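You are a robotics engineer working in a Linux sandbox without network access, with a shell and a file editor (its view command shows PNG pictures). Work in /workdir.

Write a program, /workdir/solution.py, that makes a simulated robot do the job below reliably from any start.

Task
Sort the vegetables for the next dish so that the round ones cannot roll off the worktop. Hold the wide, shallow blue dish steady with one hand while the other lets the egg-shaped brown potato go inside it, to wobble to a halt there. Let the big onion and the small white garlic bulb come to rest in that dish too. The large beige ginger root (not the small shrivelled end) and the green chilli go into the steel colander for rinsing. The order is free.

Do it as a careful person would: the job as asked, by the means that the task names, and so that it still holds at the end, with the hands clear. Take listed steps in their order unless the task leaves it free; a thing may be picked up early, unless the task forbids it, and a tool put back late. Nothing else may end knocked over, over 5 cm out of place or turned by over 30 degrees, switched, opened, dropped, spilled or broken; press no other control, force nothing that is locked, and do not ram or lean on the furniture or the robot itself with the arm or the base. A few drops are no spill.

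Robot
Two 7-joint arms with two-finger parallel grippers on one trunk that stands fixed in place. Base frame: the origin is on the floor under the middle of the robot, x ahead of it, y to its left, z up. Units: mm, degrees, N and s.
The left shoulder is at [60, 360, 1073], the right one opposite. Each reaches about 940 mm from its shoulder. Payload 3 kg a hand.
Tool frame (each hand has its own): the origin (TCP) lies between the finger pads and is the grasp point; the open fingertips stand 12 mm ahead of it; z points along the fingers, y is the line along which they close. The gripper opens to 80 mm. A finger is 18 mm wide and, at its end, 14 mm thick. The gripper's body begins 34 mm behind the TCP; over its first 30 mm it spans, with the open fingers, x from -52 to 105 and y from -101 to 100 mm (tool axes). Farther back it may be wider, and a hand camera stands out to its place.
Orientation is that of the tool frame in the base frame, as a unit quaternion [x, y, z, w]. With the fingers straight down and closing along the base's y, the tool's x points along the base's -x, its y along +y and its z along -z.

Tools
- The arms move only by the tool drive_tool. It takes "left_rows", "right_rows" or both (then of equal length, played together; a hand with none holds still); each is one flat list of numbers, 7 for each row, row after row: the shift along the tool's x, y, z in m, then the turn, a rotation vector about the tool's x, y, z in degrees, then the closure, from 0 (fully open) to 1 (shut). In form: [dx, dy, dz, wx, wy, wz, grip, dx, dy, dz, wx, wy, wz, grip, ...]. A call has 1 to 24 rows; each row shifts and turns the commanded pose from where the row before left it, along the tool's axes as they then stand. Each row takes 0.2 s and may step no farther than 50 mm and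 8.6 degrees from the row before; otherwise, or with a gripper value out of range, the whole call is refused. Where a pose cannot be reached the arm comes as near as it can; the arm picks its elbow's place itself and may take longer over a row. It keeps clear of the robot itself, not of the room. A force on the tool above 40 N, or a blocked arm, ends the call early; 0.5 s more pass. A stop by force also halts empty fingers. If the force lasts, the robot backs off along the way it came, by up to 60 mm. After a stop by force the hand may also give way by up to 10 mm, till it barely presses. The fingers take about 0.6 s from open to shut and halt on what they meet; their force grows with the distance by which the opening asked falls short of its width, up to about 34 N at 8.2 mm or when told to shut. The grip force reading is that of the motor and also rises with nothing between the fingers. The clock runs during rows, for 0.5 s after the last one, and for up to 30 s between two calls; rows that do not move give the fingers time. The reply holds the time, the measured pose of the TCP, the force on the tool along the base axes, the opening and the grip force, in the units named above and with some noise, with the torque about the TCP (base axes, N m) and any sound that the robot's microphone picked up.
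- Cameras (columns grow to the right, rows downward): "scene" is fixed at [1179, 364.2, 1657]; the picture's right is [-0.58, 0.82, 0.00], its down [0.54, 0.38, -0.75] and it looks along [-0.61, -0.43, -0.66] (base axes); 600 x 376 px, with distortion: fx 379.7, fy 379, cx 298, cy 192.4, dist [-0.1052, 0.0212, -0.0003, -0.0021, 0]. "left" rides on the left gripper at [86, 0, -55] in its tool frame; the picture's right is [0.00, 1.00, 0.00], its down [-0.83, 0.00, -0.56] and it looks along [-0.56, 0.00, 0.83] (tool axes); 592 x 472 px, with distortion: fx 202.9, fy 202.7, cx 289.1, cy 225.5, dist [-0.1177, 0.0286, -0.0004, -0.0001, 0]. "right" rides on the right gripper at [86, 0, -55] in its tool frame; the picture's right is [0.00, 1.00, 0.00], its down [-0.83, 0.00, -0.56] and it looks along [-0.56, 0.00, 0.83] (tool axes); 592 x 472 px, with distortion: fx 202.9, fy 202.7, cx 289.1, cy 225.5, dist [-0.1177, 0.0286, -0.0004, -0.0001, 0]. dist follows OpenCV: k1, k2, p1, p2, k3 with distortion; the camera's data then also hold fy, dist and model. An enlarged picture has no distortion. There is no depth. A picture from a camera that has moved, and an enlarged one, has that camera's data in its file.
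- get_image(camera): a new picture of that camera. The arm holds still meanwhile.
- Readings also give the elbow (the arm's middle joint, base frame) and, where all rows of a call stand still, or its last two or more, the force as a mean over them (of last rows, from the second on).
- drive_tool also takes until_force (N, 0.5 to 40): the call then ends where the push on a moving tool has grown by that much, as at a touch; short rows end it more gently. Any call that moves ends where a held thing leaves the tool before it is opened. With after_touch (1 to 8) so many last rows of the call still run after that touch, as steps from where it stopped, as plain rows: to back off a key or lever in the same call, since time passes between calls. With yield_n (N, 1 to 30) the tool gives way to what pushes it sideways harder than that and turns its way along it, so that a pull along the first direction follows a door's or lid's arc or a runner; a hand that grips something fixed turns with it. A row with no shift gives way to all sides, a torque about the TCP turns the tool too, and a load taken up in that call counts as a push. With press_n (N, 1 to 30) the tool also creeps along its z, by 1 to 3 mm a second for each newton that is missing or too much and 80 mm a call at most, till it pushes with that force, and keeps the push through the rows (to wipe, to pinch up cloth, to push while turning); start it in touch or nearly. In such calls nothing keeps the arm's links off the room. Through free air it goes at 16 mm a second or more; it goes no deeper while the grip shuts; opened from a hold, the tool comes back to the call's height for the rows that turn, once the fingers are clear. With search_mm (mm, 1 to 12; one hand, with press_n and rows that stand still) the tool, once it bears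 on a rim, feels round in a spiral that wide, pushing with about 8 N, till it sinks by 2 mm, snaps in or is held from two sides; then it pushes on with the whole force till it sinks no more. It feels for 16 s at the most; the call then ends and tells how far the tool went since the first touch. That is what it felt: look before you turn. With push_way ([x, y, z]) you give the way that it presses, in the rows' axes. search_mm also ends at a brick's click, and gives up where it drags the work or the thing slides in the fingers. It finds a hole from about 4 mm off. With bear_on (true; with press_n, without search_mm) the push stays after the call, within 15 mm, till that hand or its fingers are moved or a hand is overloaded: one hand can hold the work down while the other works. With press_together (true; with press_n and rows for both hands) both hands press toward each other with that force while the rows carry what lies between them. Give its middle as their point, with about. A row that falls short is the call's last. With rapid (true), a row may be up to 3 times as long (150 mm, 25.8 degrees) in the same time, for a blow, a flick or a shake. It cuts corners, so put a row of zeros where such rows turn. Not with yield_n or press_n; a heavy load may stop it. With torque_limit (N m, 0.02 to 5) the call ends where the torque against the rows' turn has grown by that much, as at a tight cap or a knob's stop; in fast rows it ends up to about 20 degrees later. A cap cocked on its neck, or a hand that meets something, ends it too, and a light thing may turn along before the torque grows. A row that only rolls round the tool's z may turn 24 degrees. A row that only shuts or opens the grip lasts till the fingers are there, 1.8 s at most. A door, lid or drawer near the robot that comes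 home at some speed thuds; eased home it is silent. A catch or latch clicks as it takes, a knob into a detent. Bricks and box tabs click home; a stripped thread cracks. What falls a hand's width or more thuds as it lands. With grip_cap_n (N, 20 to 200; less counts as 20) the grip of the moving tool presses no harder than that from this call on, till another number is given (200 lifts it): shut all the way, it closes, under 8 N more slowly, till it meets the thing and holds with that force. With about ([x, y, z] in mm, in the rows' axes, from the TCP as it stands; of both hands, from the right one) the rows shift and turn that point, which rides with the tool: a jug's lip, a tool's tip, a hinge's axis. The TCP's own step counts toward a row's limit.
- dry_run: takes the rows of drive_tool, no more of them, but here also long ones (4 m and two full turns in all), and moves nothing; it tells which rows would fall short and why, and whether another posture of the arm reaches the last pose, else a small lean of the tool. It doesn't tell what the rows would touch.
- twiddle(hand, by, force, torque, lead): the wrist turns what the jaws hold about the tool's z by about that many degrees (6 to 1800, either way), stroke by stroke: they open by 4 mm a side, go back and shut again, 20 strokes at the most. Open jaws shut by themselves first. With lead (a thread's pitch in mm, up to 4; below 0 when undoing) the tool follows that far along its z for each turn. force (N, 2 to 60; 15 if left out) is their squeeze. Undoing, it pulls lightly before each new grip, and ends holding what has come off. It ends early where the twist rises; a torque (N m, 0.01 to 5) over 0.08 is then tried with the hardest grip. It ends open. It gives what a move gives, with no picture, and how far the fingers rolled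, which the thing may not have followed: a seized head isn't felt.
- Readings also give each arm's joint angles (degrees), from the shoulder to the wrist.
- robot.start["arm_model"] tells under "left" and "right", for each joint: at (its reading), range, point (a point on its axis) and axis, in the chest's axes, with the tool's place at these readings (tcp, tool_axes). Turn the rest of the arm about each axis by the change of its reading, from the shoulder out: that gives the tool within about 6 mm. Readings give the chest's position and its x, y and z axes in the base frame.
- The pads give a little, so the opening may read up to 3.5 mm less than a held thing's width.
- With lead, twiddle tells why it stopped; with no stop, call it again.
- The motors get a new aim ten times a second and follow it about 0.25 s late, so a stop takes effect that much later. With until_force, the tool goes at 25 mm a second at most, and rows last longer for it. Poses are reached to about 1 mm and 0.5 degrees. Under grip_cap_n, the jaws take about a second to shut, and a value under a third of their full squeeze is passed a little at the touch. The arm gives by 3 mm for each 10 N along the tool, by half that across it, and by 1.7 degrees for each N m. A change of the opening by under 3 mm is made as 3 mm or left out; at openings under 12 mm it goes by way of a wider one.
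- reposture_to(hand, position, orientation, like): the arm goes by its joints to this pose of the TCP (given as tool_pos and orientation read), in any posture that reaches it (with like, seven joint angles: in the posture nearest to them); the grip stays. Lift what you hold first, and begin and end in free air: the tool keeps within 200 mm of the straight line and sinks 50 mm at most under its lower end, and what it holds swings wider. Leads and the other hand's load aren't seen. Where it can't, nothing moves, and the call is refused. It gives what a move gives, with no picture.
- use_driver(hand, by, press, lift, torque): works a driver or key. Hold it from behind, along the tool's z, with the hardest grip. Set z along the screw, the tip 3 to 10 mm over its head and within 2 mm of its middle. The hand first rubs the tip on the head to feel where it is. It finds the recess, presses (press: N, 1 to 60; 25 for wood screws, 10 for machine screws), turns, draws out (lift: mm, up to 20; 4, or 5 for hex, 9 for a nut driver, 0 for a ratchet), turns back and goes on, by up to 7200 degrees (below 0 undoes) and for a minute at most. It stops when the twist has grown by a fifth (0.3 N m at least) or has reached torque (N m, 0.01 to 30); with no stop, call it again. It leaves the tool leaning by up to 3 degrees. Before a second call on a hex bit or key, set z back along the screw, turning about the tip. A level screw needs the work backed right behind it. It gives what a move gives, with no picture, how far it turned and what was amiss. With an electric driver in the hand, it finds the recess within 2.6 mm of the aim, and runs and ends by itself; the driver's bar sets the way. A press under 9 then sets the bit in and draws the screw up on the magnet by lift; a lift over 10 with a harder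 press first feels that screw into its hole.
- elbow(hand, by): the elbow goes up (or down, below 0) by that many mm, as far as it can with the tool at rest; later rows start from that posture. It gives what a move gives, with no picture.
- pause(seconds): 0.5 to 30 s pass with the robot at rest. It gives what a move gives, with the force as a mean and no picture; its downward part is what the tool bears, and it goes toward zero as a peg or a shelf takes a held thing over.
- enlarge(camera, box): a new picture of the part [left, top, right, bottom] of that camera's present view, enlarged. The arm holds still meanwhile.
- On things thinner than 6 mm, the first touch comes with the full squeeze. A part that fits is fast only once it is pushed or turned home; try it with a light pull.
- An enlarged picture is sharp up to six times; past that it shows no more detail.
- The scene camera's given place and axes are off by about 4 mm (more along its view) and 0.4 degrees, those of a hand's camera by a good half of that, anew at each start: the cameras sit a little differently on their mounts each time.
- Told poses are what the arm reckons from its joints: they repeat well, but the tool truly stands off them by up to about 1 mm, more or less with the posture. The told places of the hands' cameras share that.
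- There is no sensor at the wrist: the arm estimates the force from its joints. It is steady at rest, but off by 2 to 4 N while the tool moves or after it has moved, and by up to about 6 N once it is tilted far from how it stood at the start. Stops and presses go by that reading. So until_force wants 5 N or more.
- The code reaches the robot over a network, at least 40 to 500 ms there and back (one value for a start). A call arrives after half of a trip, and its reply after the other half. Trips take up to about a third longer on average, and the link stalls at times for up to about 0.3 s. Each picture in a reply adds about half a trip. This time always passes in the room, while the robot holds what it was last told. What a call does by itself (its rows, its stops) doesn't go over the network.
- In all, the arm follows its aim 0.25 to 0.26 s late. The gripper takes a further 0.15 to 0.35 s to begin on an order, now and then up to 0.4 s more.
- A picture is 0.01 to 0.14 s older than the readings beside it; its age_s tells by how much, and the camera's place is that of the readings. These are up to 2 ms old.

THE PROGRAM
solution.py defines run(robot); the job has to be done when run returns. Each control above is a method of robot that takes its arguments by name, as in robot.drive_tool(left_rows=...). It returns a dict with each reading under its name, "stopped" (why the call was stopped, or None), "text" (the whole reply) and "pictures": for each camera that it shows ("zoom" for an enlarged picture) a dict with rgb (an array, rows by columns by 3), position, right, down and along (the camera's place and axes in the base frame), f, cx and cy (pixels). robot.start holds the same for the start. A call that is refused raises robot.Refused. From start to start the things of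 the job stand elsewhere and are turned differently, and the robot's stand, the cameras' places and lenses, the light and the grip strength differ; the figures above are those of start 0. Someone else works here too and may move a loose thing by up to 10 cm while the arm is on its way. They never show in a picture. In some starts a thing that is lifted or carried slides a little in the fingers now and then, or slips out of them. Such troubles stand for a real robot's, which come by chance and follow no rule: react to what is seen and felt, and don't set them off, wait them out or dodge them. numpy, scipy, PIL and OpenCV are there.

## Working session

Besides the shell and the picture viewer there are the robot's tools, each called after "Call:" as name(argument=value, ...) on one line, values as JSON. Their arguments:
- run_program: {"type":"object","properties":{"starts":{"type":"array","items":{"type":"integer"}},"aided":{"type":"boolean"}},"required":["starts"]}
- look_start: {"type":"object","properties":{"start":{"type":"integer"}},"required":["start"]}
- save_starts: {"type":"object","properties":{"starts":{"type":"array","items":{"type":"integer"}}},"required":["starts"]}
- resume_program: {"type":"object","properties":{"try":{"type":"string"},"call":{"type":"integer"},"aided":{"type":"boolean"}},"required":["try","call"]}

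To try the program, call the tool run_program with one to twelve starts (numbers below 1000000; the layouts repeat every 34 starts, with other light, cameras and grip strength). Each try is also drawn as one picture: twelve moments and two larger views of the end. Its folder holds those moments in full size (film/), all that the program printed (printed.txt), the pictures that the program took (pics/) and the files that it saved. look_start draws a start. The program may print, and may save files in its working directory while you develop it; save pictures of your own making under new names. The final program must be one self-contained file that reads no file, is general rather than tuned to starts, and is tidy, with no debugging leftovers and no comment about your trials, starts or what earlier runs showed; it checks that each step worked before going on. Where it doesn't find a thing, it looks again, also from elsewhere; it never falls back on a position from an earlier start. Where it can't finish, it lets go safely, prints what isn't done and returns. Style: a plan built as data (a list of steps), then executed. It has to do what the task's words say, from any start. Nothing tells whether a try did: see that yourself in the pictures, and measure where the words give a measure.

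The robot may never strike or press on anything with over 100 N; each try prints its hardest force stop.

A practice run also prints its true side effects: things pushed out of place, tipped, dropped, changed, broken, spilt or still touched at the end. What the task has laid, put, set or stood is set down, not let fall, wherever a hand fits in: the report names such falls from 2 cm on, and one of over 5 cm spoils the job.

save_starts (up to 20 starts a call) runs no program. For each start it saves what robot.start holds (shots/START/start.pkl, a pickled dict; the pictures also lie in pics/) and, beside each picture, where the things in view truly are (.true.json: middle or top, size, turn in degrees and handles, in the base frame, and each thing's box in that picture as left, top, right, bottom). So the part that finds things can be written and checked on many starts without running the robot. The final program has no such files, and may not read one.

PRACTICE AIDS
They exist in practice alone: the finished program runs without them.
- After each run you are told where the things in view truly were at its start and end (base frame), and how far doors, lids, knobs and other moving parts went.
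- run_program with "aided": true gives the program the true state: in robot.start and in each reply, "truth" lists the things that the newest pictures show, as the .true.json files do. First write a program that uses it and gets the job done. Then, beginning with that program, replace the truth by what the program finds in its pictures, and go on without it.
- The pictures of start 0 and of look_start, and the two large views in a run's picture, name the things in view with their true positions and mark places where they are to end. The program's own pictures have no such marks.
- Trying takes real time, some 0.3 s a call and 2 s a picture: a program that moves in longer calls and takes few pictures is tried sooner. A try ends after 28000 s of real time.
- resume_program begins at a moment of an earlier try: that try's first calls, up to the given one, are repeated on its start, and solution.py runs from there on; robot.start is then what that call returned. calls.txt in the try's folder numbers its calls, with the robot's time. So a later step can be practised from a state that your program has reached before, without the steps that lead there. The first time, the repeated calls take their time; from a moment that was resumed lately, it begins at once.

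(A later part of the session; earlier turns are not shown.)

```bash
cd /workdir && cat dev/p3_plan.py
```

```text
# ---------------------------------------------------------------------------- choosing poses

@dataclass
class Scene:
    """What has been seen so far."""
    vessels: dict = field(default_factory=dict)
    vegetables: dict = field(default_factory=dict)
    chayotes: list = field(default_factory=list)
    board: float = None
    wall: float = None

    def set_vessel(self, name, vessel):
        """Takes in a new sighting of a vessel; what lies in it has moved along."""
        known = self.vessels.get(name, vessel)
        if vessel.handles is None:
            vessel.handles = known.handles
        for seen in self.vegetables.values():
            if seen.vessel == name:
                seen.centre = seen.centre + vessel.centre - known.centre
        self.vessels[name] = vessel


@dataclass
class Choice:
    pose: np.ndarray
    opening: float
    cost: float = 0.0
    width: float = None         # of what the fingers are to close on


def disc(radius):
    return cv2.getStructuringElement(cv2.MORPH_ELLIPSE, (2 * radius + 1,) * 2)


def vessel_surface(name, vessel):
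    """Points on a vessel's inner face and on its handles, all round if these weren't seen."""
    points = lattice(*[np.arange(-HANDLE_REACH, HANDLE_REACH + 1)] * 2, [0]).reshape(-1, 3)
    radii = np.linalg.norm(points, axis=1)
    solid = radii <= PROFILES[name][-1, 0]
    if name == "colander":
        aside = 0 if vessel.handles is None else abs(points @ heading(vessel.handles + 90))
        solid |= (radii <= HANDLE_REACH) & (aside <= HANDLE_HALF_WIDTH)
    return np.column_stack([points[:, :2] + vessel.centre[:2].round(), np.interp(radii, *PROFILES[name].T)])[solid]


class Relief:
    """A height map of what stands on the worktop, also grown by a range of safety margins."""
    CORNER, SIZE = np.array([300, -950]), (850, 1750)
    MARGINS = (0, 2, 4, 7, 11, 16)

    def __init__(self, scene, other_hand=None, without=None):
        heights = np.zeros(self.SIZE, np.float32)
        for name, vessel in scene.vessels.items():
            if name != without:
                self.draw(heights, vessel_surface(name, vessel), 0)
        for name, seen in scene.vegetables.items():
            if name != without:
                self.draw(heights, seen.surface(KINDS[name].top - KINDS[name].waist), 1)
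        if scene.chayotes:
            self.draw(heights, np.vstack(scene.chayotes), 2)
        if other_hand is not None:
            self.draw(heights, other_hand, 6)
        if scene.board is not None:
            back = heights[int(scene.board) - self.CORNER[0]:]
            np.maximum(back, LOW_CLUTTER, out=back)
        if scene.wall is not None:
            heights[:, int(scene.wall) - self.CORNER[1] - 10:] = 1500
        self.grown = {0: heights}
        for last, margin in zip(self.MARGINS, self.MARGINS[1:]):
            self.grown[margin] = cv2.dilate(self.grown[last], disc(margin - last)) + (margin - last) / 2

    def cells(self, points):
        cells = np.clip(np.rint(points[..., :2] - self.CORNER).astype(int), 0, np.subtract(self.SIZE, 1))
        return cells[..., 0], cells[..., 1]

    def draw(self, heights, points, growth):
        layer = np.zeros_like(heights)
        np.maximum.at(layer, self.cells(points), points[:, 2])
        np.maximum(heights, cv2.dilate(layer, disc(growth)), out=heights)

    def overlap(self, points, margin):
        """How far a set of points has to rise to keep this margin; negative if it may sink."""
        return (self.grown[margin][self.cells(points)] - points[..., 2]).max(-1)

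    def crowding(self, points):
        """A cost that grows as the points come closer to things."""
        cells = self.cells(points)
        depths = np.array([(self.grown[margin][cells] - points[:, 2]).max() for margin in self.MARGINS])
        return np.clip(depths / 3, 0, 1) @ (40, 20, 10, 6, 4, 2)


def strain(side, poses):
    """A cost that grows toward the limits of the arm's reach and of its wrist, infinite past them."""
    along = rotation(poses[:, 3:])[..., 2]
    flange = poses[:, :3] - HAND_LENGTH * along - SHOULDER * (1, SIDES[side], 1)
    outward = unit(flange * (1, 1, 0))
    lean = (along * outward).sum(1)
    wrist = flange - WRIST_OFFSET * unit(outward - lean[:, None] * along)
    span = np.linalg.norm(wrist, axis=1)
    fold = np.arccos(np.clip((span ** 2 + FOREARM ** 2 - UPPER_ARM ** 2) / (2 * span * FOREARM), -1, 1))
    bend = 78 + np.degrees(np.arcsin(wrist[:, 2] / span) - fold - np.arcsin(lean))
    twist = SIDES[side] * (poses[:, 3] - np.degrees(np.arctan2(outward[:, 1], outward[:, 0])))
    excess = np.stack([(span - 665) / 40, (390 - span) / 50, (30 - bend) / 20, (abs(twist + 45) - 115) / 35])
    return np.where((excess < 1).all(0), 12 * (np.maximum(excess, 0) ** 2).sum(0), np.inf)


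def effort(hand, poses):
    """What it costs a hand to go to these poses and to stand there."""
    return strain(hand.side, poses) + 0.02 * abs(poses[:, 3:] - hand.pose[3:]).sum(1)


def cheapest(costs, surcharge):
    """The index and sum where cost plus surcharge, which is slow to work out, is least."""
    best, least = None, np.inf
    for index in np.argsort(costs):
        if costs[index] >= least:
            break
        total = costs[index] + surcharge(index)
        if total < least:
            best, least = index, total
    if best is None:
        raise Setback("no pose is free and within reach")
    return best, least


def pinches(seen, kind, yaw):
    """Ways to close across a vegetable at this yaw: (middle, width, opening, cost)."""
    if kind.shape == "ball":
        width = 2 * np.sqrt(len(seen.spots) / np.pi) + 2
        yield seen.centre, width, min(width + 22, FULL_OPENING), 0.0
        return
    forward, sideways = heading(yaw), heading(yaw + 90)
    along, across = seen.spots @ forward[:2], seen.spots @ sideways[:2]
    for shift in range(-12, 13, 4):
        slices = [across[abs(along - shift - part) <= 3] for part in (-6, 0, 6)]
        if min(map(len, slices)) == 0:
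            continue
        lows, highs = np.array([(cut.min(), cut.max()) for cut in slices]).T
        middle, width = (highs.max() + lows.min()) / 2, highs.max() - lows.min() + 1
        room = 2 * abs(across[abs(along - shift) <= 14] - middle).max()
        low_slope, high_slope = (lows[2] - lows[0]) / 12, (highs[2] - highs[0]) / 12
        cost = 10 * abs(high_slope - low_slope) + 12 * abs(high_slope + low_slope)
        cost += 0.4 * np.hypot(shift, middle) + 0.1 * width + max(room - 68, 0)
        if room < FULL_OPENING - 3:
            yield seen.centre + shift * forward + middle * sideways, width, min(room + 20, FULL_OPENING), cost


def choose_grasp(scene, relief, hand, name):
    kind, seen = KINDS[name], scene.vegetables[name]
    tilts = lattice(np.arange(-30, 31, 10), (-12, 0, 12)).reshape(-1, 2)
    options = np.array([(*middle, yaw, *tilt, width, opening, cost)
                        for yaw in SIDES[hand.side] * np.arange(-170.0, 101.0, 5.0)
                        for middle, width, opening, cost in pinches(seen, kind, yaw)
                        for tilt in tilts]).reshape(-1, 9)
    if len(options) == 0:
        raise Setback(f"the {name} doesn't fit between the fingers")
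    poses, (widths, openings, costs) = options[:, :6], options[:, 6:].T
    axes = rotation(poses[:, 3:])
    # The palm must stay over the vegetable's top, and the fingertips over what it lies on.
    back = np.maximum(kind.grip - kind.waist, (kind.top - kind.waist) * -axes[:, 2, 2] - 32)
    poses[:, :3] -= back[:, None] * axes[..., 2]
    tips = 9 * abs(axes[:, 2, 0]) + (openings / 2 + 14) * abs(axes[:, 2, 1]) - 12 * axes[:, 2, 2]
    raised = np.maximum(WORKTOP + 4 + tips - poses[:, 2], 0)
    poses[:, 2] += raised
    pitch, roll = poses[:, 4], poses[:, 5]
    costs += effort(hand, poses) + 1.5 * (back + raised) + 0.4 * abs(roll)
    costs += 0.08 * abs(pitch - 10) if kind.shape == "ball" else 0.25 * abs(pitch)

    def surcharge(index):
        points = to_base(poses[index], hand_points(openings[index]))
        if relief.overlap(points, 0) > 4 or points[-len(BODY):, 2].min() < LOW_CLUTTER:
            return np.inf
        return relief.crowding(points)

    best, cost = cheapest(costs, surcharge)
    return Choice(poses[best], openings[best], cost, widths[best])


def choose_release(scene, relief, hand, vessel_name):
    """The pose in a vessel at which the vegetable in the hand has the least way left to go."""
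    spread, load = SPREAD[vessel_name], hand.load
    spots = lattice(*[np.arange(-spread, spread + 1, 8)] * 2, [0]).reshape(-1, 3)
    spots = spots[np.linalg.norm(spots, axis=1) <= spread] + scene.vessels[vessel_name].centre * (1, 1, 0)
    turns = lattice(SIDES[hand.side] * np.arange(-165, 91, 15), np.arange(-30, 31, 10), (-12, 0, 12))
    poses, costs = [], []
    for angles in turns.reshape(-1, 3):
        carried = load.points @ rotation(angles).T
        rests = relief.overlap(spots[:, None] + carried, 0) + 2
        poses.append(np.column_stack([spots[:, :2], rests, np.tile(angles, (len(spots), 1))]))
        costs.append(rests + carried[:, 2].mean() + 0.05 * abs(angles[1] - load.taken_at[4]) + 0.15 * abs(angles[2]))
    poses = np.vstack(poses)
    opening = min(hand.width + 18, FULL_OPENING)
    points = hand_points(opening)

    def surcharge(index):
        placed = to_base(poses[index], points)
        rise = max(relief.overlap(placed, 2), 0)
        return 1.5 * rise + 0.25 * relief.crowding(placed + (0, 0, rise))

    best, _ = cheapest(np.hstack(costs) + effort(hand, poses), surcharge)
    pose = poses[best]
    pose[2] += max(relief.overlap(to_base(pose, points), 2), 0)
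    return Choice(pose, opening)


def choose_rim_hold(scene, relief, hand):
    """Where to pinch the dish: on the hand's own side, as near as may be straight across."""
    side, swings = SIDES[hand.side], np.arange(-25.0, 81.0, 5.0)
    places = scene.vessels["dish"].centre + RIM_RADIUS * heading(side * (90 + swings))
    poses = np.array([(x, y, RIM_HEIGHT, side * swing, 0, side * RIM_LEAN) for (x, y, _), swing in zip(places, swings)])
    points = hand_points(RIM_OPENING)

    def surcharge(index):
        placed = to_base(poses[index], points)
        return np.inf if relief.overlap(placed, 2) > 0 else relief.crowding(placed)

    best, _ = cheapest(effort(hand, poses) + 0.08 * abs(swings - 10), surcharge)
    return Choice(poses[best], RIM_OPENING)


def route(relief, hand, goal):
    """Poses from over the hand's place to over the goal, as low as what stands between allows."""
    change = goal - hand.pose
    length = max(np.linalg.norm(change[:2]), 2 * abs(change[3:]).max())
    poses = np.linspace(hand.pose, goal, int(length / 8) + 2)
    if length > 6:
        points = hand.points()
        needed = np.array([pose[2] + relief.overlap(to_base(pose, points), 16) + 8 for pose in poses])
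        along = np.linspace(0, length, len(poses))
        poses[:, 2] = np.maximum(poses[:, 2], (needed - abs(along - along[:, None])).max(1))
    return poses
```

```bash
cd /workdir && cat dev/p4_job.py
```

```text
# ------------------------------------------------------------------------------------ moving

TOUCH = 7.0                     # the force that ends a move toward something


@dataclass
class Load:
    """A vegetable in a hand."""
    name: str
    points: np.ndarray          # its surface, in the tool frame
    taken_at: np.ndarray
    width: float


class Hand:
    def __init__(self, robot, side, readings):
        self.robot, self.side, self.readings = robot, side, readings
        self.opening = FULL_OPENING     # as asked for
        self.yaw = 0.0                  # as asked for: it tells which way round the wrist is turned
        self.load = None
        self.holds_dish = False
        self.camera_error = mount_error(robot.start["pictures"][side])

    @property
    def pose(self):
        axes = Rotation.from_quat(self.readings[f"{self.side}_orientation"]).as_matrix() * (-1, 1, -1)
        yaw, pitch, roll = Rotation.from_matrix(axes).as_euler("ZYX", degrees=True)
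        return np.array([*self.readings[f"{self.side}_tool_pos"], self.yaw + wrapped(yaw - self.yaw), pitch, -roll])

    @property
    def width(self):
        return self.readings[f"{self.side}_width"]

    def points(self):
        """The hand and what it carries, in the tool frame."""
        return np.vstack([hand_points(self.width), *([self.load.points] if self.load else [])])

    def is_at(self, pose, distance, angle):
        gap = abs(pose - self.pose)
        return np.linalg.norm(gap[:3]) < distance and gap[3:].max() < angle

    def view(self):
        picture = self.robot.get_image(camera=self.side)["pictures"][self.side]
        parts = [*np.split(fingers(self.width), 2), BODY[(BODY[:, 0] < 30) & (BODY[:, 2] > -65)]]
        if self.load:
            parts.append(self.load.points + 5 * unit(self.load.points - self.load.points.mean(0)))
        return View(picture, self.camera_error, [to_base(self.pose, part) for part in parts])

    def drive(self, steps, **options):
        """Plays rows of shift and turn at the present opening; tells why it stopped early, if it did."""
        rows = [[*map(float, step), float(1 - self.opening / FULL_OPENING)] for step in steps]
        reply = self.robot.drive_tool(**{f"{self.side}_rows": sum(rows, [])}, **options)
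        self.readings.update(reply)
        return reply["stopped"]

    def set_jaws(self, opening, **options):
        self.opening = opening
        self.drive(np.zeros((1, 6)), **options)

    def shut(self, force):
        self.set_jaws(0.0, grip_cap_n=force)
        self.drive(np.zeros((3, 6)))

    def follow(self, poses, stride, **options):
        """Goes through the poses, easing in and out, by at most stride mm a row."""
        poses = np.vstack([self.pose, poses])
        changes = np.diff(poses, axis=0)
        lengths = np.maximum(np.linalg.norm(changes[:, :3], axis=1) / stride,
                             abs(changes[:, 3:]).sum(1) / min(stride / 4, 8))
        marks = np.append(0, np.cumsum(lengths + 1e-6))
        count = int(marks[-1]) + 3
        speeds = np.minimum(np.minimum(np.arange(count), np.arange(count)[::-1]) + 1, 3)
        stops = np.append(0, np.cumsum(speeds)) / speeds.sum() * marks[-1]
        poses = np.column_stack([np.interp(stops, marks, column) for column in poses.T])
        axes = Rotation.from_matrix(rotation(poses[:, 3:]))
        steps = np.hstack([axes[:-1].inv().apply(np.diff(poses[:, :3], axis=0)) / 1000,
                           (axes[:-1].inv() * axes[1:]).as_rotvec(degrees=True)])
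        for first in range(0, count, 24):
            stopped = self.drive(steps[first:first + 24], **options)
            self.yaw = poses[min(first + 12, count), 3]
            self.check_load()
            if stopped:
                return stopped
        return None

    def move(self, poses, stride):
        """A move through free air, which has to arrive."""
        stopped = self.follow(poses, stride)
        if stopped or not self.is_at(np.atleast_2d(poses)[-1], 6, 4):
            raise Setback(f"the {self.side} hand fell short: {stopped}")

    def rise_to(self, height):
        if height > self.pose[2] + 1:
            self.move(at_height(self.pose, height), 12 if self.load else 25)

    def feel_down_to(self, pose):
        """Goes to the pose, or till it touches something; tells by how much it stays over it."""
        self.follow(pose, 12, until_force=TOUCH)
        return self.pose[2] - pose[2]

    def check_load(self):
        if self.load and self.width < 0.5 * self.load.width:
            name, self.load = self.load.name, None
            raise Setback(f"the {name} slipped out of the {self.side} hand")


def at_height(pose, height):
    return np.array([*pose[:2], height, *pose[3:]])


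# ----------------------------------------------------------------------------------- the job

ATTEMPTS = 5
LOOK_HEIGHT = 1065.0            # of the TCP, with the fingers clear over the colander


class Job:
    def __init__(self, robot):
        self.robot = robot
        readings = dict(robot.start)
        self.hands = {side: Hand(robot, side, readings) for side in SIDES}
        self.scene = Scene()

    def other(self, hand):
        return self.hands[OTHER[hand.side]]

    def relief(self, hand, without=None):
        other = self.other(hand)
        holder = to_base(other.pose, other.points()) if other.holds_dish else None
        return Relief(self.scene, holder, without)

    # Looking

    def look(self, hand):
        """Brings the scene up to date from a new picture; gives the names of what is accounted for."""
        scene, view = self.scene, hand.view()
        held = {holder.load.name for holder in self.hands.values() if holder.load}
        held |= {"dish" for holder in self.hands.values() if holder.holds_dish}
        shown = set(held)
        for name, find in (("dish", find_dish), ("colander", find_colander)):
            vessel = None if name in held else find(view)
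            if vessel and (name not in scene.vessels or view.slant(vessel.centre) < 1.5):
                shown.add(name)
                scene.set_vessel(name, vessel)
        for name in KINDS:
            seen = None if name in held else self.recognise(name, find_vegetables(view, name, scene.vessels))
            if seen:
                shown.add(name)
                scene.vegetables[name] = seen
        scene.chayotes.append(find_chayotes(view))
        if scene.board is None:
            scene.board = find_board(view)
        if scene.wall is None and hand.side == "left":
            scene.wall = find_wall(view)
        return shown

    def recognise(self, name, sightings):
        """The first sighting that is near where the vegetable was, and isn't another vegetable."""
        known = self.scene.vegetables.get(name)
        others = [seen for other, seen in self.scene.vegetables.items() if other != name]
        for seen in sightings:
            taken = seen.vessel is None and any(level_gap(seen.centre, other.centre) < 20 for other in others)
            if not taken and (known is None or level_gap(seen.centre, known.centre) < 140):
                return seen
        return None

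    def search(self, name):
        """Looks from one lookout after the other, till one shows the thing."""
        self.scene.vegetables.pop(name, None)
        for lookouts in zip(*LOOKOUTS.values()):
            for hand, lookout in zip(self.hands.values(), lookouts):
                if not hand.holds_dish:
                    self.make_way(hand)
                    self.travel(hand, np.array(lookout, float))
                    if name in self.look(hand):
                        return
        raise Setback(f"the {name} is nowhere to be seen")

    # Getting about

    def travel(self, hand, goal):
        """Goes up, across and down to a pose in free air."""
        if hand.is_at(goal, 1.0, 1.0):
            return
        poses = route(self.relief(hand), hand, goal)
        hand.rise_to(poses[0, 2])
        hand.move(poses, 22 if hand.load else 40)
        if poses[-1, 2] > goal[2] + 1 and hand.feel_down_to(goal) > 5:
            raise Setback(f"something is in the way of the {hand.side} hand")

    def park(self, hand):
        lookout = np.array(LOOKOUTS[hand.side][0], float)
        if not hand.is_at(lookout, 5, 3):
            self.travel(hand, lookout)

    def make_way(self, hand):
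        if not self.other(hand).holds_dish:
            self.park(self.other(hand))

    def home_in(self, hand, name, choose, heights):
        """Comes down over a pose in stages, choosing it anew from each look, since things may move."""
        choice, stage = choose(), 0
        for _ in range(len(heights) + 6):
            self.travel(hand, at_height(choice.pose, max(heights[stage](choice.pose), choice.pose[2] + 30)))
            if name not in self.look(hand):
                if stage > 0:
                    hand.rise_to(hand.pose[2] + 70)
                if stage == 0 or name not in self.look(hand):
                    self.search(name)
                    self.make_way(hand)
                choice, stage = choose(), 0
                continue
            choice = choose()
            if hand.is_at(at_height(choice.pose, hand.pose[2]), 20, 21):
                stage += 1
                if stage == len(heights):
                    self.travel(hand, at_height(choice.pose, hand.pose[2]))
                    return choice
            elif not hand.is_at(at_height(choice.pose, hand.pose[2]), 40, 181):
                stage = 0
        raise Setback(f"the {name} doesn't stay where it is")

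    # Handling

    def hand_for(self, step):
        """The hand that takes the vegetable best, of those that reach its vessel."""
        costs = {}
        for hand in self.hands.values():
            leaning = lattice([0], (-30, 0, 30), (-25, 0, 25)).reshape(-1, 3)
            over_vessel = np.hstack([np.tile(self.scene.vessels[step.vessel].centre, (len(leaning), 1)), leaning])
            if np.isfinite(strain(hand.side, over_vessel)).any():
                with suppress(Setback):
                    relief = self.relief(hand, step.vegetable)
                    grasp = choose_grasp(self.scene, relief, hand, step.vegetable)
                    costs[hand] = grasp.cost - 0.1 * SIDES[hand.side] * grasp.pose[1]
        if not costs:
            raise Setback(f"no hand can take the {step.vegetable} to the {step.vessel}")
        return min(costs, key=costs.get)

    def steady_dish(self, hand):
        self.make_way(hand)
        hold = self.home_in(hand, "dish", lambda: choose_rim_hold(self.scene, self.relief(hand, "dish"), hand),
                            [lambda pose: LOOK_HEIGHT + 20, lambda pose: pose[2] + 70])
        hand.set_jaws(hold.opening)
        if hand.feel_down_to(hold.pose) > 4:
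            raise Setback("the fingers didn't get round the dish's rim")
        hand.shut(RIM_SQUEEZE)
        hand.holds_dish = True
        self.check_hold(hand)

    def check_hold(self, hand):
        if not RIM_WIDTHS[0] < hand.width < RIM_WIDTHS[1]:
            self.let_go(hand)
            raise Setback("the dish isn't held")

    def pick(self, hand, name):
        kind = KINDS[name]
        grasp = self.home_in(hand, name, lambda: choose_grasp(self.scene, self.relief(hand, name), hand, name),
                             [lambda pose: LOOK_HEIGHT, lambda pose: pose[2] + 65])
        if grasp.opening < hand.opening - 3:
            hand.set_jaws(grasp.opening)
        if hand.feel_down_to(grasp.pose) > 5:
            raise Setback(f"the hand met something on its way down to the {name}")
        hand.shut(kind.squeeze)
        if not max(grasp.width - 14, 6) < hand.width < grasp.width + 10:
            raise Setback(f"the fingers didn't close on the {name} as they should")
        seen = self.scene.vegetables.pop(name)
        surface = np.vstack([seen.surface(-kind.waist)[::13], seen.surface(kind.waist)[::13]])
        hand.load = Load(name, to_tool(grasp.pose, surface) + (0, 0, grasp.pose[2] - hand.pose[2]), hand.pose, hand.width)
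        hand.rise_to(hand.pose[2] + 20)

    def put(self, hand, step):
        rim = PROFILES[step.vessel][-1, 1]
        for _ in range(3):
            release = self.home_in(hand, step.vessel,
                                   lambda: choose_release(self.scene, self.relief(hand), hand, step.vessel),
                                   [lambda pose: rim + 55])
            height = hand.pose[2]
            if hand.feel_down_to(release.pose) < 18:
                break
            hand.rise_to(height)
        else:
            raise Setback(f"the way into the {step.vessel} is blocked")
        if step.steadied:
            self.check_hold(self.other(hand))
        self.set_free(hand, step.vessel)

    def set_free(self, hand, vessel_name=None):
        """Opens the fingers a little round what they carry, and draws them up."""
        load, hand.load = hand.load, None
        points = to_base(hand.pose, load.points)
        centre = points.mean(0)
        self.scene.vegetables[load.name] = vegetable_at(centre, points, vessel_name)
        hand.set_jaws(min(hand.width + 18, FULL_OPENING))
        hand.drive(np.zeros((4, 6)))
        hand.move(at_height(hand.pose, hand.pose[2] + 30), 6)
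        hand.rise_to(LOOK_HEIGHT)
        hand.set_jaws(FULL_OPENING)

    def see_at_rest(self, hand, step):
        """Watches the vegetable till it lies still, and checks that it does so in its vessel."""
        name, vessel = step.vegetable, self.scene.vessels[step.vessel]
        if not self.other(hand).holds_dish:
            self.travel(hand, np.array([*vessel.centre[:2] + (35, 0), vessel.centre[2] + 130, 0, 10, 0]))
        last = None
        for _ in range(12):
            if name not in self.look(hand):
                self.search(name)
                break
            centre = self.scene.vegetables[name].centre
            if last is not None and level_gap(centre, last) < 1.0:
                break
            last = centre
            self.robot.pause(seconds=1.0)
        if self.scene.vegetables[name].vessel != step.vessel:
            raise Setback(f"the {name} didn't stay in the {step.vessel}")

    def let_go(self, hand):
        """Leaves the hand empty, open and clear over the worktop."""
        if hand.load:
            place = hand.load.taken_at
            self.travel(hand, at_height(place, place[2] + 30))
            hand.feel_down_to(place)
            self.set_free(hand)
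        if hand.opening == 0:
            hand.set_jaws(RIM_OPENING if hand.holds_dish else min(hand.width + 18, FULL_OPENING))
        hand.holds_dish = False
        hand.rise_to(LOOK_HEIGHT)
        if hand.opening < FULL_OPENING:
            hand.set_jaws(FULL_OPENING)

    # The plan

    def perform(self, step):
        for name in (step.vessel, step.vegetable):
            if name not in self.scene.vessels and name not in self.scene.vegetables:
                self.search(name)
        if self.is_done(step):
            return
        hand = self.hand_for(step)
        if step.steadied:
            self.steady_dish(self.other(hand))
        self.make_way(hand)
        self.pick(hand, step.vegetable)
        self.put(hand, step)
        self.see_at_rest(hand, step)
        if step.steadied:
            self.let_go(self.other(hand))

    def is_done(self, step):
        seen = self.scene.vegetables.get(step.vegetable)
        return seen is not None and seen.vessel == step.vessel

    def attempt(self, action, *arguments):
        """Tries an action; after a setback, both hands let go. Tells whether it went through."""
        try:
            action(*arguments)
            return True
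        except (Setback, self.robot.Refused) as setback:
            print(f"Setback: {setback}")
        for hand in sorted(self.hands.values(), key=lambda hand: hand.holds_dish):
            with suppress(Setback, self.robot.Refused):
                self.let_go(hand)
        return False

    def survey(self):
        for hand in self.hands.values():
            self.park(hand)
        for hand in self.hands.values():
            self.look(hand)

    def execute(self, plan):
        """Works through the plan; gives the steps that aren't done at the end."""
        self.attempt(self.survey)
        for _ in range(2):
            for step in plan:
                for _ in range(ATTEMPTS):
                    if self.attempt(self.perform, step):
                        break
            self.attempt(self.survey)
            undone = [step for step in plan if not self.is_done(step)]
            if not undone:
                break
        return undone


def run(robot):
    undone = Job(robot).execute(PLAN)
    for step in undone:
        print(f"Not done: the {step.vegetable} isn't in the {step.vessel}.")
    if not undone:
        print("All the vegetables are sorted.")
```

View /workdir/start0/pics/000_scene.png

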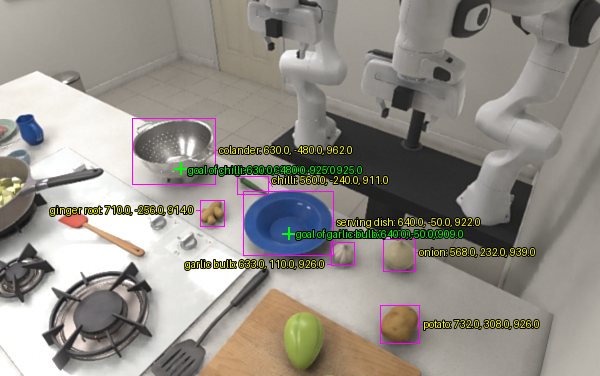

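```bash
cd /workdir; ls runs | tail -20; ls runs/011_start1; cat dev/show.py; cat dev/t_plan.py; cat runs/011_start1/log.txt | cut -c1-200 | head -120
```

```text
002_start14
003_start16
004_start0
008_start104
008_start105
008_start117
008_start119
008_start37
008_start51
008_start69
008_start85
009_start0
010_start0
011_start1
011_start2
011_start3
011_start4
calls.txt
film
film.png
log.txt
pics
printed.txt
solution.py
v01.pkl
v02.pkl
v03.pkl
v04.pkl
v05.pkl
v06.pkl
v07.pkl
v08.pkl
v09.pkl
v10.pkl
v11.pkl
v12.pkl
v13.pkl
v14.pkl
v15.pkl
v16.pkl
v17.pkl
v18.pkl
v19.pkl
v20.pkl
v21.pkl
v22.pkl
v23.pkl
v24.pkl
v25.pkl
v26.pkl
v27.pkl
import sys,pickle,numpy as np,cv2
from PIL import Image
sys.dont_write_bytecode=True
exec(open('/workdir/dev/p1_data.py').read()+open('/workdir/dev/p2_vision.py').read())
def load(run,n):
    p,err,parts,truth,ves=pickle.load(open(f'/workdir/runs/{run}/v{int(n):02d}.pkl','rb'))
    return View(p,err,parts),truth,{k:Vessel(*v) for k,v in ves.items()}
if __name__=='__main__':
    ims=[]; run=None
    for a in sys.argv[1:]:
        if not a.isdigit(): run=a; continue
        v,_,_=load(run,a); im=v.picture['rgb'].copy()
        m=np.isnan(v.colours[...,0]).astype(np.uint8)
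        cv2.drawContours(im,cv2.findContours(m,cv2.RETR_LIST,cv2.CHAIN_APPROX_NONE)[0],-1,(255,0,0),1)
        cv2.putText(im,f'{run} {a}',(5,420),0,.6,(255,255,0),2); ims.append(im[:430])
    while len(ims)%3 and len(ims)>3: ims.append(ims[0]*0)
    Image.fromarray(np.vstack([np.hstack(ims[i:i+3]) for i in range(0,len(ims),3)])).save('/workdir/view/o.png')
import sys,time,types; sys.path.insert(0,'/workdir/dev'); sys.dont_write_bytecode=True
import pickle
exec(''.join(open(f'/workdir/dev/{f}.py').read() for f in ('p1_data','p2_vision','p3_plan','p4_job')))
np.set_printoptions(precision=1,suppress=True,linewidth=200)
from scipy.spatial import cKDTree
def load(run,n):
    p,err,parts,truth,ves=pickle.load(open(f'/workdir/runs/{run}/v{int(n):02d}.pkl','rb')); return View(p,err,parts)
pot=find_vegetables(load('010_start0',16),'potato',{})[0]
H=lambda side,pose,**k: types.SimpleNamespace(side=side,pose=np.array(pose,float),**k)
for dish,col in (((640,-50),(630,-480)),((690,-100),(680,-530)),((740,-50),(730,-480)),((740,-100),(730,-530)),((667,-12),(680,-430)),((640,-100),(630,-530)),((780,-140),(730,-530)),((620,-130),(630,-480))):
    sc=Scene(vessels={'dish':Vessel(np.array([*dish,944.])),'colander':Vessel(np.array([*col,1022.]),90.)},vegetables={'potato':pot},board=col[0]+180.,wall=590)
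    L=H('left',(690,250,1170,0,8,0)); R=H('right',(690,-350,1170,0,8,0))
    hold=choose_rim_hold(sc,Relief(sc,None,'dish'),R)
    g=choose_grasp(sc,Relief(sc,None,'potato'),L,'potato'); sc.vegetables={}
    surf=np.vstack([pot.surface(-26)[::13],pot.surface(26)[::13]])
    L=H('left',g.pose,width=64,load=Load('potato',to_tool(g.pose,surf),g.pose,64))
    hp=to_base(hold.pose,hand_points(23)); t=time.time()
    r=choose_release(sc,Relief(sc,hp),L,'dish'); t=time.time()-t
    gap=min(cKDTree(hp).query(to_base(r.pose,hand_points(80))+(0,0,dz))[0].min() for dz in range(0,130,10))
    print(dish,'hold',hold.pose,'rel',r.pose-(*dish,0,0,0,0),'centre z',to_base(r.pose,L.load.points).mean(0)[2].round(),'gap',gap.round(),'strain',strain('left',r.pose[None]),strain('right',hold.pose[None]),round(t,1))
  #1 t2.1 l n7  -> [ 689.9  250.8 1169.7    0.     8.1   -0. ] w80.0 g0.1 F[-1.0, 0.2, -0.3] j[10, 21, -1, 74, 2, 93, 9] el327 
  #2 t4.0 r n6  -> [ 690.2 -350.1 1179.9    0.1    7.7   -0.2] w80.0 g0.1 F[-1.2, 1.2, 1.2] j[1, 19, 0, 75, 0, 93, 1] el-357 
LOOK v01 left dish~[-0.2  0.6] garlic~[0.2 0.7] onion~[-3.  -1.7] potato~[ 0.2 -1.4]
LOOK v02 right chilli~[-0.8 -3.6] colander~[-0.2 -0.7] dish~[ 1.2 -1.6] ginger~[-5.4 -2.1]
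== Step(vegetable='chilli', vessel='colander', steadied=False)
choose_grasp right ('chilli',) [ 648.  -307.   917.4   60.    10.     0. ] open 40 cost 21.1 w 19.32050807568877 (0.1s)
choose_grasp right ('chilli',) [ 648.  -307.   917.4   60.    10.     0. ] open 40 cost 21.1 w 19.32050807568877 (0.1s)
  #5 t9.2 r n10  -> [ 647.5 -306.8 1065.7   60.    10.3   -0. ] w80.0 g0.0 F[1.3, 0.9, 2.6] j[2, 11, 6, 104, -10, 72, -48] el-346 
LOOK v03 right chilli~[-1.  -3.2] ginger~[-5.8 -1.7]
choose_grasp right ('chilli',) [ 647.8 -306.7  917.4   60.    10.     0. ] open 40 cost 20.5 w 19.186533479473212 (0.1s)
  #7 t11.8 r n5  -> [ 647.6 -306.7  982.6   60.     9.9   -0. ] w80.0 g0.1 F[-1.0, 0.5, 2.2] j[2, 16, 6, 110, -11, 61, -47] el-346 
LOOK v04 right chilli~[-2.3 -5. ]
choose_grasp right ('chilli',) [ 654.3 -299.2  917.4   55.    10.     0. ] open 36 cost 22.7 w 15.09043519386317 (0.1s)
  #9 t14.1 r n3  -> [ 654.  -299.1  982.3   55.1    9.9   -0.1] w80.0 g0.0 F[0.0, 0.1, 1.5] j[3, 17, 6, 108, -10, 62, -42] el-344 
  #10 t15.8 r n1  -> [ 653.9 -299.1  982.2   55.1    9.9   -0.1] w35.9 g0.0 F[-0.1, 0.1, 1.5] j[3, 17, 6, 108, -10, 62, -42] el-344 
  #11 t19.2 r n8 {'until_force': 7.0} -> [ 654.7 -299.2  917.4   55.1    9.9   -0.1] w35.9 g0.0 F[2.4, 0.4, 3.2] j[3, 23, 5, 110, -11, 55, -40] el-343 
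  #12 t21.1 r n1 {'grip_cap_n': 20} -> [ 654.9 -299.   917.5   55.1   10.4    0. ] w14.3 g20.5 F[1.9, 0.4, 2.6] j[3, 23, 5, 110, -12, 55, -40] el-342 
  #13 t22.4 r n3  -> [ 654.8 -299.1  917.5   55.1   10.4    0. ] w14.3 g20.9 F[2.0, 0.4, 2.6] j[3, 23, 5, 110, -12, 55, -40] el-342 
  #14 t23.9 r n4  -> [ 654.5 -299.1  937.7   55.1   10.4    0. ] w14.3 g20.1 F[1.7, -0.1, 0.3] j[3, 21, 5, 109, -11, 57, -40] el-343 
choose_release right ('colander',) [ 679.8 -530.7  950.7   90.     0.     0. ] open 32 cost 0.0 w None (0.1s)
  #15 t26.8 r n10  -> [ 654.6 -299.1 1027.7   55.1   10.4    0. ] w14.3 g19.7 F[-1.7, 1.4, 0.1] j[3, 15, 6, 104, -10, 68, -42] el-344 
  #16 t30.3 r n14  -> [ 678.5 -530.7 1079.    89.6   -0.     0.2] w14.1 g19.1 F[-1.4, 1.8, 0.4] j[-16, 16, 1, 96, 0, 68, -105] el-405 
   truth moved chilli [ 649. -305.  911.] [ 679. -538. 1071.] tilt 12
LOOK v05 right colander~[ 1.2 -1.5]
choose_release right ('colander',) [ 681.2 -531.5  950.9   75.     0.     0. ] open 32 cost 0.0 w None (0.1s)
  #18 t32.9 r n5  -> [ 681.3 -532.2 1079.7   75.3    0.1    0.1] w14.1 g19.4 F[-2.6, 0.3, 1.8] j[-15, 17, -1, 95, 0, 68, -91] el-405 
  #19 t38.8 r n13 {'until_force': 7.0} -> [ 681.3 -530.1  950.4   74.9   -0.2   -0.3] w14.1 g19.4 F[-0.7, 0.1, 2.5] j[-15, 24, 0, 104, 0, 52, -90] el-413 
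  #20 t40.1 r n1  -> [ 681.6 -530.5  950.6   74.8   -0.1   -0.3] w32.1 g0.1 F[-1.0, -0.3, 1.8] j[-15, 24, 0, 104, 0, 52, -90] el-413 
  #21 t41.6 r n4  -> [ 681.6 -530.5  950.6   74.8   -0.1   -0.3] w32.1 g0.1 F[-0.9, -0.3, 1.9] j[-15, 24, 0, 104, 0, 52, -90] el-413 
  #22 t43.9 r n8  -> [ 681.5 -530.7  981.    74.8   -0.2   -0.3] w32.1 g0.1 F[-0.2, 0.2, -2.3] j[-15, 22, 0, 102, 0, 56, -90] el-411 
  #23 t45.7 r n6  -> [ 681.2 -530.5 1065.3   74.8   -0.2   -0.3] w32.1 g0.1 F[-0.6, -0.3, 1.0] j[-15, 17, 0, 96, 0, 67, -90] el-406 
  #24 t47.2 r n1  -> [ 681.3 -530.5 1065.2   74.8   -0.2   -0.3] w80.0 g0.1 F[-0.6, -0.3, 0.9] j[-15, 17, 0, 96, 0, 67, -90] el-406 
  #25 t50.6 r n13  -> [ 715.7 -531.9 1151.9   -0.2   10.    -0.1] w80.0 g0.1 F[-1.3, 0.3, -0.5] j[-9, 33, -9, 58, 2, 99, -16] el-408 
   truth moved chilli [ 679. -538. 1071.] [ 679. -536.  933.] tilt 6
LOOK v06 right chilli@col~[ 1.  -2.8] colander~[ 0.8 -1.2] ginger~[ 2.8 -0.7]
LOOK v07 right chilli@col~[ 1.2 -2.5] colander~[ 0.8 -1.3] ginger~[ 3.1 -0.4]
== Step(vegetable='ginger', vessel='colander', steadied=False)
choose_grasp right ('ginger',) [ 788.3 -335.3  919.9   -0.    10.     0. ] open 80 cost 28.7 w 50.0 (0.1s)
choose_grasp right ('ginger',) [ 788.3 -335.3  919.9   -0.    10.     0. ] open 80 cost 28.7 w 50.0 (0.1s)
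  #29 t56.8 r n8  -> [ 787.8 -334.8 1063.9    0.2   10.2   -0. ] w80.0 g0.1 F[-0.9, -1.1, 0.8] j[4, 48, -4, 45, 3, 97, 1] el-347 
LOOK v08 right chilli@col~[ -3.3 -12.9] dish~[ 0.8 -1.2] ginger~[-4.7 -1.1]
choose_grasp right ('ginger',) [ 776.6 -329.4  919.9   10.    10.     0. ] open 80 cost 22.5 w 65.93782614711755 (0.0s)
  #31 t59.2 r n4  -> [ 776.7 -329.9  985.    10.1    9.7    0.1] w80.0 g0.0 F[0.8, 1.8, 3.3] j[5, 43, -3, 66, 1, 81, -8] el-342 
LOOK v09 right ginger~[-5.8 -1.4]
choose_grasp right ('ginger',) [ 775.5 -329.6  919.9   10.    10.     0. ] open 80 cost 22.5 w 65.12666657177226 (0.0s)
  #33 t61.4 r n3  -> [ 775.7 -329.4  984.9   10.1   10.1   -0.1] w80.0 g0.0 F[0.4, 1.7, 2.7] j[5, 43, -3, 66, 1, 81, -8] el-342 
  #34 t64.8 r n8 {'until_force': 7.0} -> [ 775.7 -329.2  920.3   10.1   10.1    0. ] w80.0 g0.0 F[-0.9, 1.8, 1.3] j[5, 46, -3, 70, 1, 74, -8] el-341 
  #35 t66.3 r n1 {'grip_cap_n': 30} -> [ 775.6 -329.1  920.2   10.    10.1    0. ] w65.1 g26.6 F[-1.0, 2.2, 1.1] j[5, 46, -3, 70, 1, 74, -8] el-341 
  #36 t67.6 r n3  -> [ 775.6 -329.1  920.2   10.    10.1    0. ] w65.1 g26.9 F[-1.0, 2.3, 1.1] j[5, 46, -3, 70, 1, 74, -8] el-341 
  #37 t69.0 r n4  -> [ 775.1 -329.3  940.8   10.    10.1    0. ] w65.1 g26.8 F[-0.6, 0.3, -1.4] j[5, 45, -3, 69, 1, 76, -8] el-341 
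choose_release right ('colander',) [ 680.8 -532.3  959.5    0.     0.     0. ] open 80 cost 0.0 w None (0.0s)
  #38 t71.9 r n10  -> [ 775.3 -329.4 1027.9   10.    10.1    0. ] w65.1 g27.6 F[-0.5, 1.8, 1.2] j[4, 42, -3, 61, 0, 87, -8] el-343 
  #39 t75.4 r n14  -> [ 679.3 -531.7 1080.1   -0.2   -0.1    0.1] w65.1 g27.5 F[-0.4, 0.9, 1.9] j[-7, 16, -9, 96, 3, 68, -17] el-395 
   truth moved ginger [ 780. -328.  914.] [ 685. -532. 1075.] tilt 11
LOOK v10 right chilli@col~[ 2.6 -2.9] colander~[-0.5 -0.8]
choose_release right ('colander',) [ 679.5 -531.8  957.3    0.     0.     0. ] open 80 cost 0.0 w None (0.1s)
  #41 t81.8 r n13 {'until_force': 7.0} -> [ 679.9 -531.9  956.6   -0.2    0.    -0. ] w65.1 g27.5 F[-0.4, -0.1, 1.8] j[-8, 23, -8, 104, 4, 53, -18] el-399 
  #42 t83.1 r n1  -> [ 679.9 -531.9  956.7   -0.2   -0.     0.1] w80.0 g0.0 F[-0.4, -0.1, 2.6] j[-8, 23, -8, 104, 4, 53, -18] el-399 
  #43 t84.6 r n4  -> [ 679.9 -531.9  956.7   -0.2   -0.     0.1] w80.0 g0.2 F[-0.4, -0.1, 2.6] j[-8, 23, -8, 104, 4, 53, -18] el-399 
  #44 t86.9 r n8  -> [ 679.7 -531.9  987.4   -0.2   -0.     0.1] w80.0 g0.0 F[-0.7, 1.2, -1.1] j[-8, 21, -9, 103, 4, 56, -18] el-398 
  #45 t88.8 r n6  -> [ 679.5 -531.9 1064.6   -0.2   -0.1    0.1] w80.0 g0.2 F[-0.7, 1.7, -0.1] j[-8, 17, -9, 97, 3, 66, -17] el-395 
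  #46 t89.6 r n1  -> [ 679.6 -531.8 1064.8   -0.2   -0.     0.1] w80.0 g0.1 F[-0.7, 1.7, 0.0] j[-8, 17, -9, 97, 3, 66, -17] el-395 
  #47 t91.4 r n5  -> [ 714.6 -531.5 1151.9    0.3    9.8   -0. ] w80.0 g0.0 F[-0.9, 2.6, -0.3] j[-9, 32, -9, 59, 2, 98, -16] el-408 
   truth moved ginger [ 685. -532. 1075.] [ 684. -519.  942.] tilt 25
   truth moved chilli [ 679. -536.  933.] [ 682. -539.  933.] tilt 0
LOOK v11 right colander~[ 2.  -0.8] ginger@col~[-0.6 -2. ]
LOOK v12 right colander~[ 2.  -0.8] ginger@col~[-0.5 -2.1]
== Step(vegetable='potato', vessel='dish', steadied=True)
choose_grasp left ('potato',) [650.  355.4 929.  -50.    0.    0. ] open 80 cost 13.5 w 63.30537393869139 (0.0s)
choose_rim_hold right () [ 674.1 -195.8  943.   -10.     0.   -30. ] open 66 cost 0.0 w None (0.0s)
  #51 t98.3 r n11  -> [ 674.7 -195.4 1085.9  -10.1    0.1  -29.8] w80.0 g0.0 F[-1.3, -1.3, 0.9] j[4, 10, 5, 107, 33, 57, 2] el-343 
LOOK v13 right dish~[ 0.  -0.8]
choose_rim_hold right () [ 673.3 -195.3  943.   -10.     0.   -30. ] open 66 cost 0.0 w None (0.0s)
  #53 t100.7 r n4  -> [ 673.4 -195.2 1012.7   -9.9   -0.1  -30.3] w80.0 g0.0 F[0.0, -0.4, 2.6] j[4, 15, 6, 112, 37, 49, -4] el-341 
LOOK v14 right dish~[ 0.2 -1. ]
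choose_rim_hold right () [ 673.6 -195.5  943.   -10.     0.   -30. ] open 66 cost 0.0 w None (0.0s)
  #55 t102.8 r n1  -> [ 673.4 -195.2 1013.1   -9.9   -0.1  -30.3] w66.0 g0.0 F[0.1, -0.3, 2.6] j[4, 15, 6, 112, 37, 49, -4] el-341 
  #56 t106.3 r n8 {'until_force': 7.0} -> [ 673.5 -195.7  942.2   -9.9   -0.1  -30.3] w66.0 g0.0 F[-1.7, 0.8, 3.2] j[6, 21, 4, 114, 42, 42, -11] el-333 
  #57 t109.2 r n1 {'grip_cap_n': 20.0} -> [ 673.8 -194.6  943.7  -10.1    0.1  -30.9] w20.8 g18.3 F[-2.2, 1.9, 2.5] j[6, 21, 4, 114, 43, 43, -11] el-334 
  #58 t110.5 r n3  -> [ 673.6 -194.7  943.7  -10.2   -0.   -30.8] w20.7 g17.9 F[-1.7, 2.2, 3.2] j[6, 21, 4, 114, 42, 42, -11] el-334 
choose_grasp left ('potato',) [650.  355.4 929.  -50.    0.    0. ] open 80 cost 13.5 w 63.30537393869139 (0.0s)
  #59 t113.4 l n10  -> [ 650.2  355.5 1064.7  -50.1   -0.4    0.1] w80.0 g0.2 F[-0.5, 2.2, 1.7] j[1, 8, -1, 110, 0, 62, -50] el359 
LOOK v15 left dish~[0.2 1. ] potato~[0.8 0.3]
choose_grasp left ('potato',) [650.6 357.1 929.  -50.    0.    0. ] open 80 cost 11.7 w 62.44257610466431 (0.0s)
  #61 t115.8 l n4  -> [650.2 357.4 994.3 -49.9   0.4  -0.1] w80.0 g0.1 F[-0.5, 0.4, 1.0] j[1, 12, -1, 115, 0, 53, -50] el358 
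LOOK v16 left dish~[0.2 1. ] potato~[0.4 0.6]
choose_grasp left ('potato',) [650.4 357.6 929.  -50.    0.    0. ] open 80 cost 12.5 w 61.43001799468046 (0.0s)
  #63 t120.0 l n8 {'until_force': 7.0} -> [650.2 357.3 928.2 -49.9  -0.   -0.3] w80.0 g0.1 F[0.4, 1.6, 0.7] j[1, 17, -1, 118, 0, 44, -50] el358 
  #64 t121.5 l n1 {'grip_cap_n': 30} -> [650.  357.3 928.4 -49.9  -0.1  -0.3] w64.5 g27.6 F[0.7, 1.4, 0.9] j[1, 17, -1, 118, 0, 44, -50] el358 
  #65 t122.8 l n3  -> [650.  357.3 928.4 -49.9  -0.1  -0.3] w64.5 g28.0 F[0.7, 1.3, 0.9] j[1, 17, -1, 118, 0, 44, -50] el358 
  #66 t124.3 l n4  -> [650.2 357.4 948.9 -49.9  -0.   -0.3] w64.0 g25.4 F[0.3, 2.2, -4.1] j[1, 15, -1, 117, 0, 47, -50] el358 
choose_release left ('dish',) [682.2 -77.  950.6 -45.  -20.    0. ] open 80 cost 0.0 w None (2.5s)
  #67 t132.4 l n24  -> [ 681.5  -76.7 1078.2  -45.2  -20.1    0.1] w63.4 g22.9 F[0.2, 1.4, -2.4] j[26, 28, 10, 85, -1, 48, -10] el249 
  #68 t136.3 l n9 {'until_force': 7.0} -> [681.8 -76.9 999.4 -44.9 -20.1   0.2] w63.4 g22.9 F[-0.6, 1.5, -0.1] j[27, 32, 10, 90, -2, 38, -10] el241 
   truth moved potato [650. 357. 926.] [685. -81. 998.] tilt 25
LOOK v17 left dish~[0.2 2. ]
choose_release left ('dish',) [682.2 -77.  948.1 -45.  -10.    0. ] open 80 cost 0.0 w None (2.4s)
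  #70 t141.8 l n9  -> [ 682.6  -77.1 1076.5  -44.9  -20.1    0.2] w63.4 g23.0 F[-0.5, 1.6, -2.3] j[26, 28, 10, 84, -2, 48, -10] el248 
  #71 t143.3 l n4  -> [ 682.4  -76.8 1077.4  -44.8   -9.8    0. ] w63.4 g23.2 F[0.2, 1.6, -2.5] j[28, 35, 9, 71, -4, 65, -8] el231 
  #72 t147.2 l n9 {'until_force': 7.0} -> [682.3 -77.2 999.8 -45.2  -9.9  -0. ] w63.4 g22.8 F[-0.5, 0.7, 0.0] j[28, 37, 9, 78, -4, 55, -8] el228 
  #73 t150.1 l n7 {'until_force': 7.0} -> [682.5 -77.5 947.9 -44.8  -9.8   0. ] w63.4 g22.9 F[-1.1, 1.8, -1.7] j[28, 40, 8, 80, -5, 50, -8] el222 
  #74 t151.2 l n1  -> [682.5 -77.5 948.2 -44.8  -9.8   0. ] w80.0 g0.1 F[-0.2, 2.4, -0.2] j[28, 40, 8, 80, -5, 50, -8] el223 
  #75 t152.7 l n4  -> [682.5 -77.5 948.  -44.8  -9.8   0. ] w80.0 g0.1 F[-0.2, 2.4, -0.2] j[28, 40, 8, 80, -5, 50, -8] el222 
  #76 t154.9 l n8  -> [682.5 -77.5 977.8 -44.8  -9.8   0. ] w80.0 g0.1 F[0.3, 0.8, -1.8] j[28, 39, 9, 79, -5, 53, -8] el226 
  #77 t156.8 l n6  -> [ 682.4  -76.9 1065.2  -44.8   -9.8    0. ] w80.0 g0.1 F[-1.1, 2.1, 0.4] j[28, 35, 9, 72, -4, 64, -8] el231 
  #78 t157.7 l n1  -> [ 682.5  -76.8 1064.8  -44.8   -9.8    0. ] w80.0 g0.0 F[-1.1, 2.5, 0.4] j[28, 35, 9, 72, -4, 64, -8] el231 
   truth moved potato [685. -81. 998.] [696. -88. 932.] tilt 0
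LOOK v18 left dish~[0.2 2. ] potato@dis~[ 1.8 -1.2]
LOOK v19 left dish~[0.2 2. ] potato@dis~[ 1.7 -0.9]
  #82 t162.6 r n1  -> [ 673.5 -195.6  942.3  -10.3    0.3  -30.2] w66.2 g0.1 F[-1.5, -0.6, 1.9] j[6, 21, 4, 114, 42, 43, -10] el-333 
  #83 t164.6 r n7  -> [ 672.8 -195.5 1064.8  -10.3    0.3  -30.2] w66.2 g0.0 F[-1.4, 1.1, -0.4] j[6, 11, 2, 109, 35, 55, 0] el-341 
  #84 t165.9 r n1  -> [ 672.8 -195.4 1064.8  -10.3    0.3  -30.2] w80.0 g0.2 F[-1.3, 1.1, -0.4] j[6, 11, 2, 109, 35, 55, 0] el-341 
== Step(vegetable='onion', vessel='dish', steadied=False)
choose_grasp left ('onion',) [781.7 372.4 938.8 -80.   30.    0. ] open 80 cost 14.9 w 72.42207059397968 (0.0s)
  #85 t168.6 r n9  -> [ 690.2 -350.2 1180.7    0.1    8.    -0.1] w80.0 g0.1 F[-0.9, 2.6, 0.4] j[4, 20, -4, 75, 2, 94, 0] el-353 
choose_grasp left ('onion',) [781.7 372.4 938.8 -80.   30.    0. ] open 80 cost 14.9 w 72.42207059397968 (0.0s)
  #86 t172.2 l n14  -> [ 782.3  372.1 1064.3  -79.9   29.6   -0.2] w80.0 g0.1 F[0.4, -1.6, -1.0] j[8, 40, -1, 63, -28, 87, -70] el327 
LOOK v20 left onion~[0.5 1.8]
choose_grasp left ('onion',) [784.8 375.9 938.8 -85.   30.    0. ] open 80 cost 13.5 w 73.71202494132572 (0.0s)
  #88 t174.6 l n4  -> [ 784.3  376.6 1003.9  -85.3   30.5    0.2] w80.0 g0.1 F[0.5, 1.8, 1.1] j[7, 40, -1, 72, -30, 77, -70] el330 
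```

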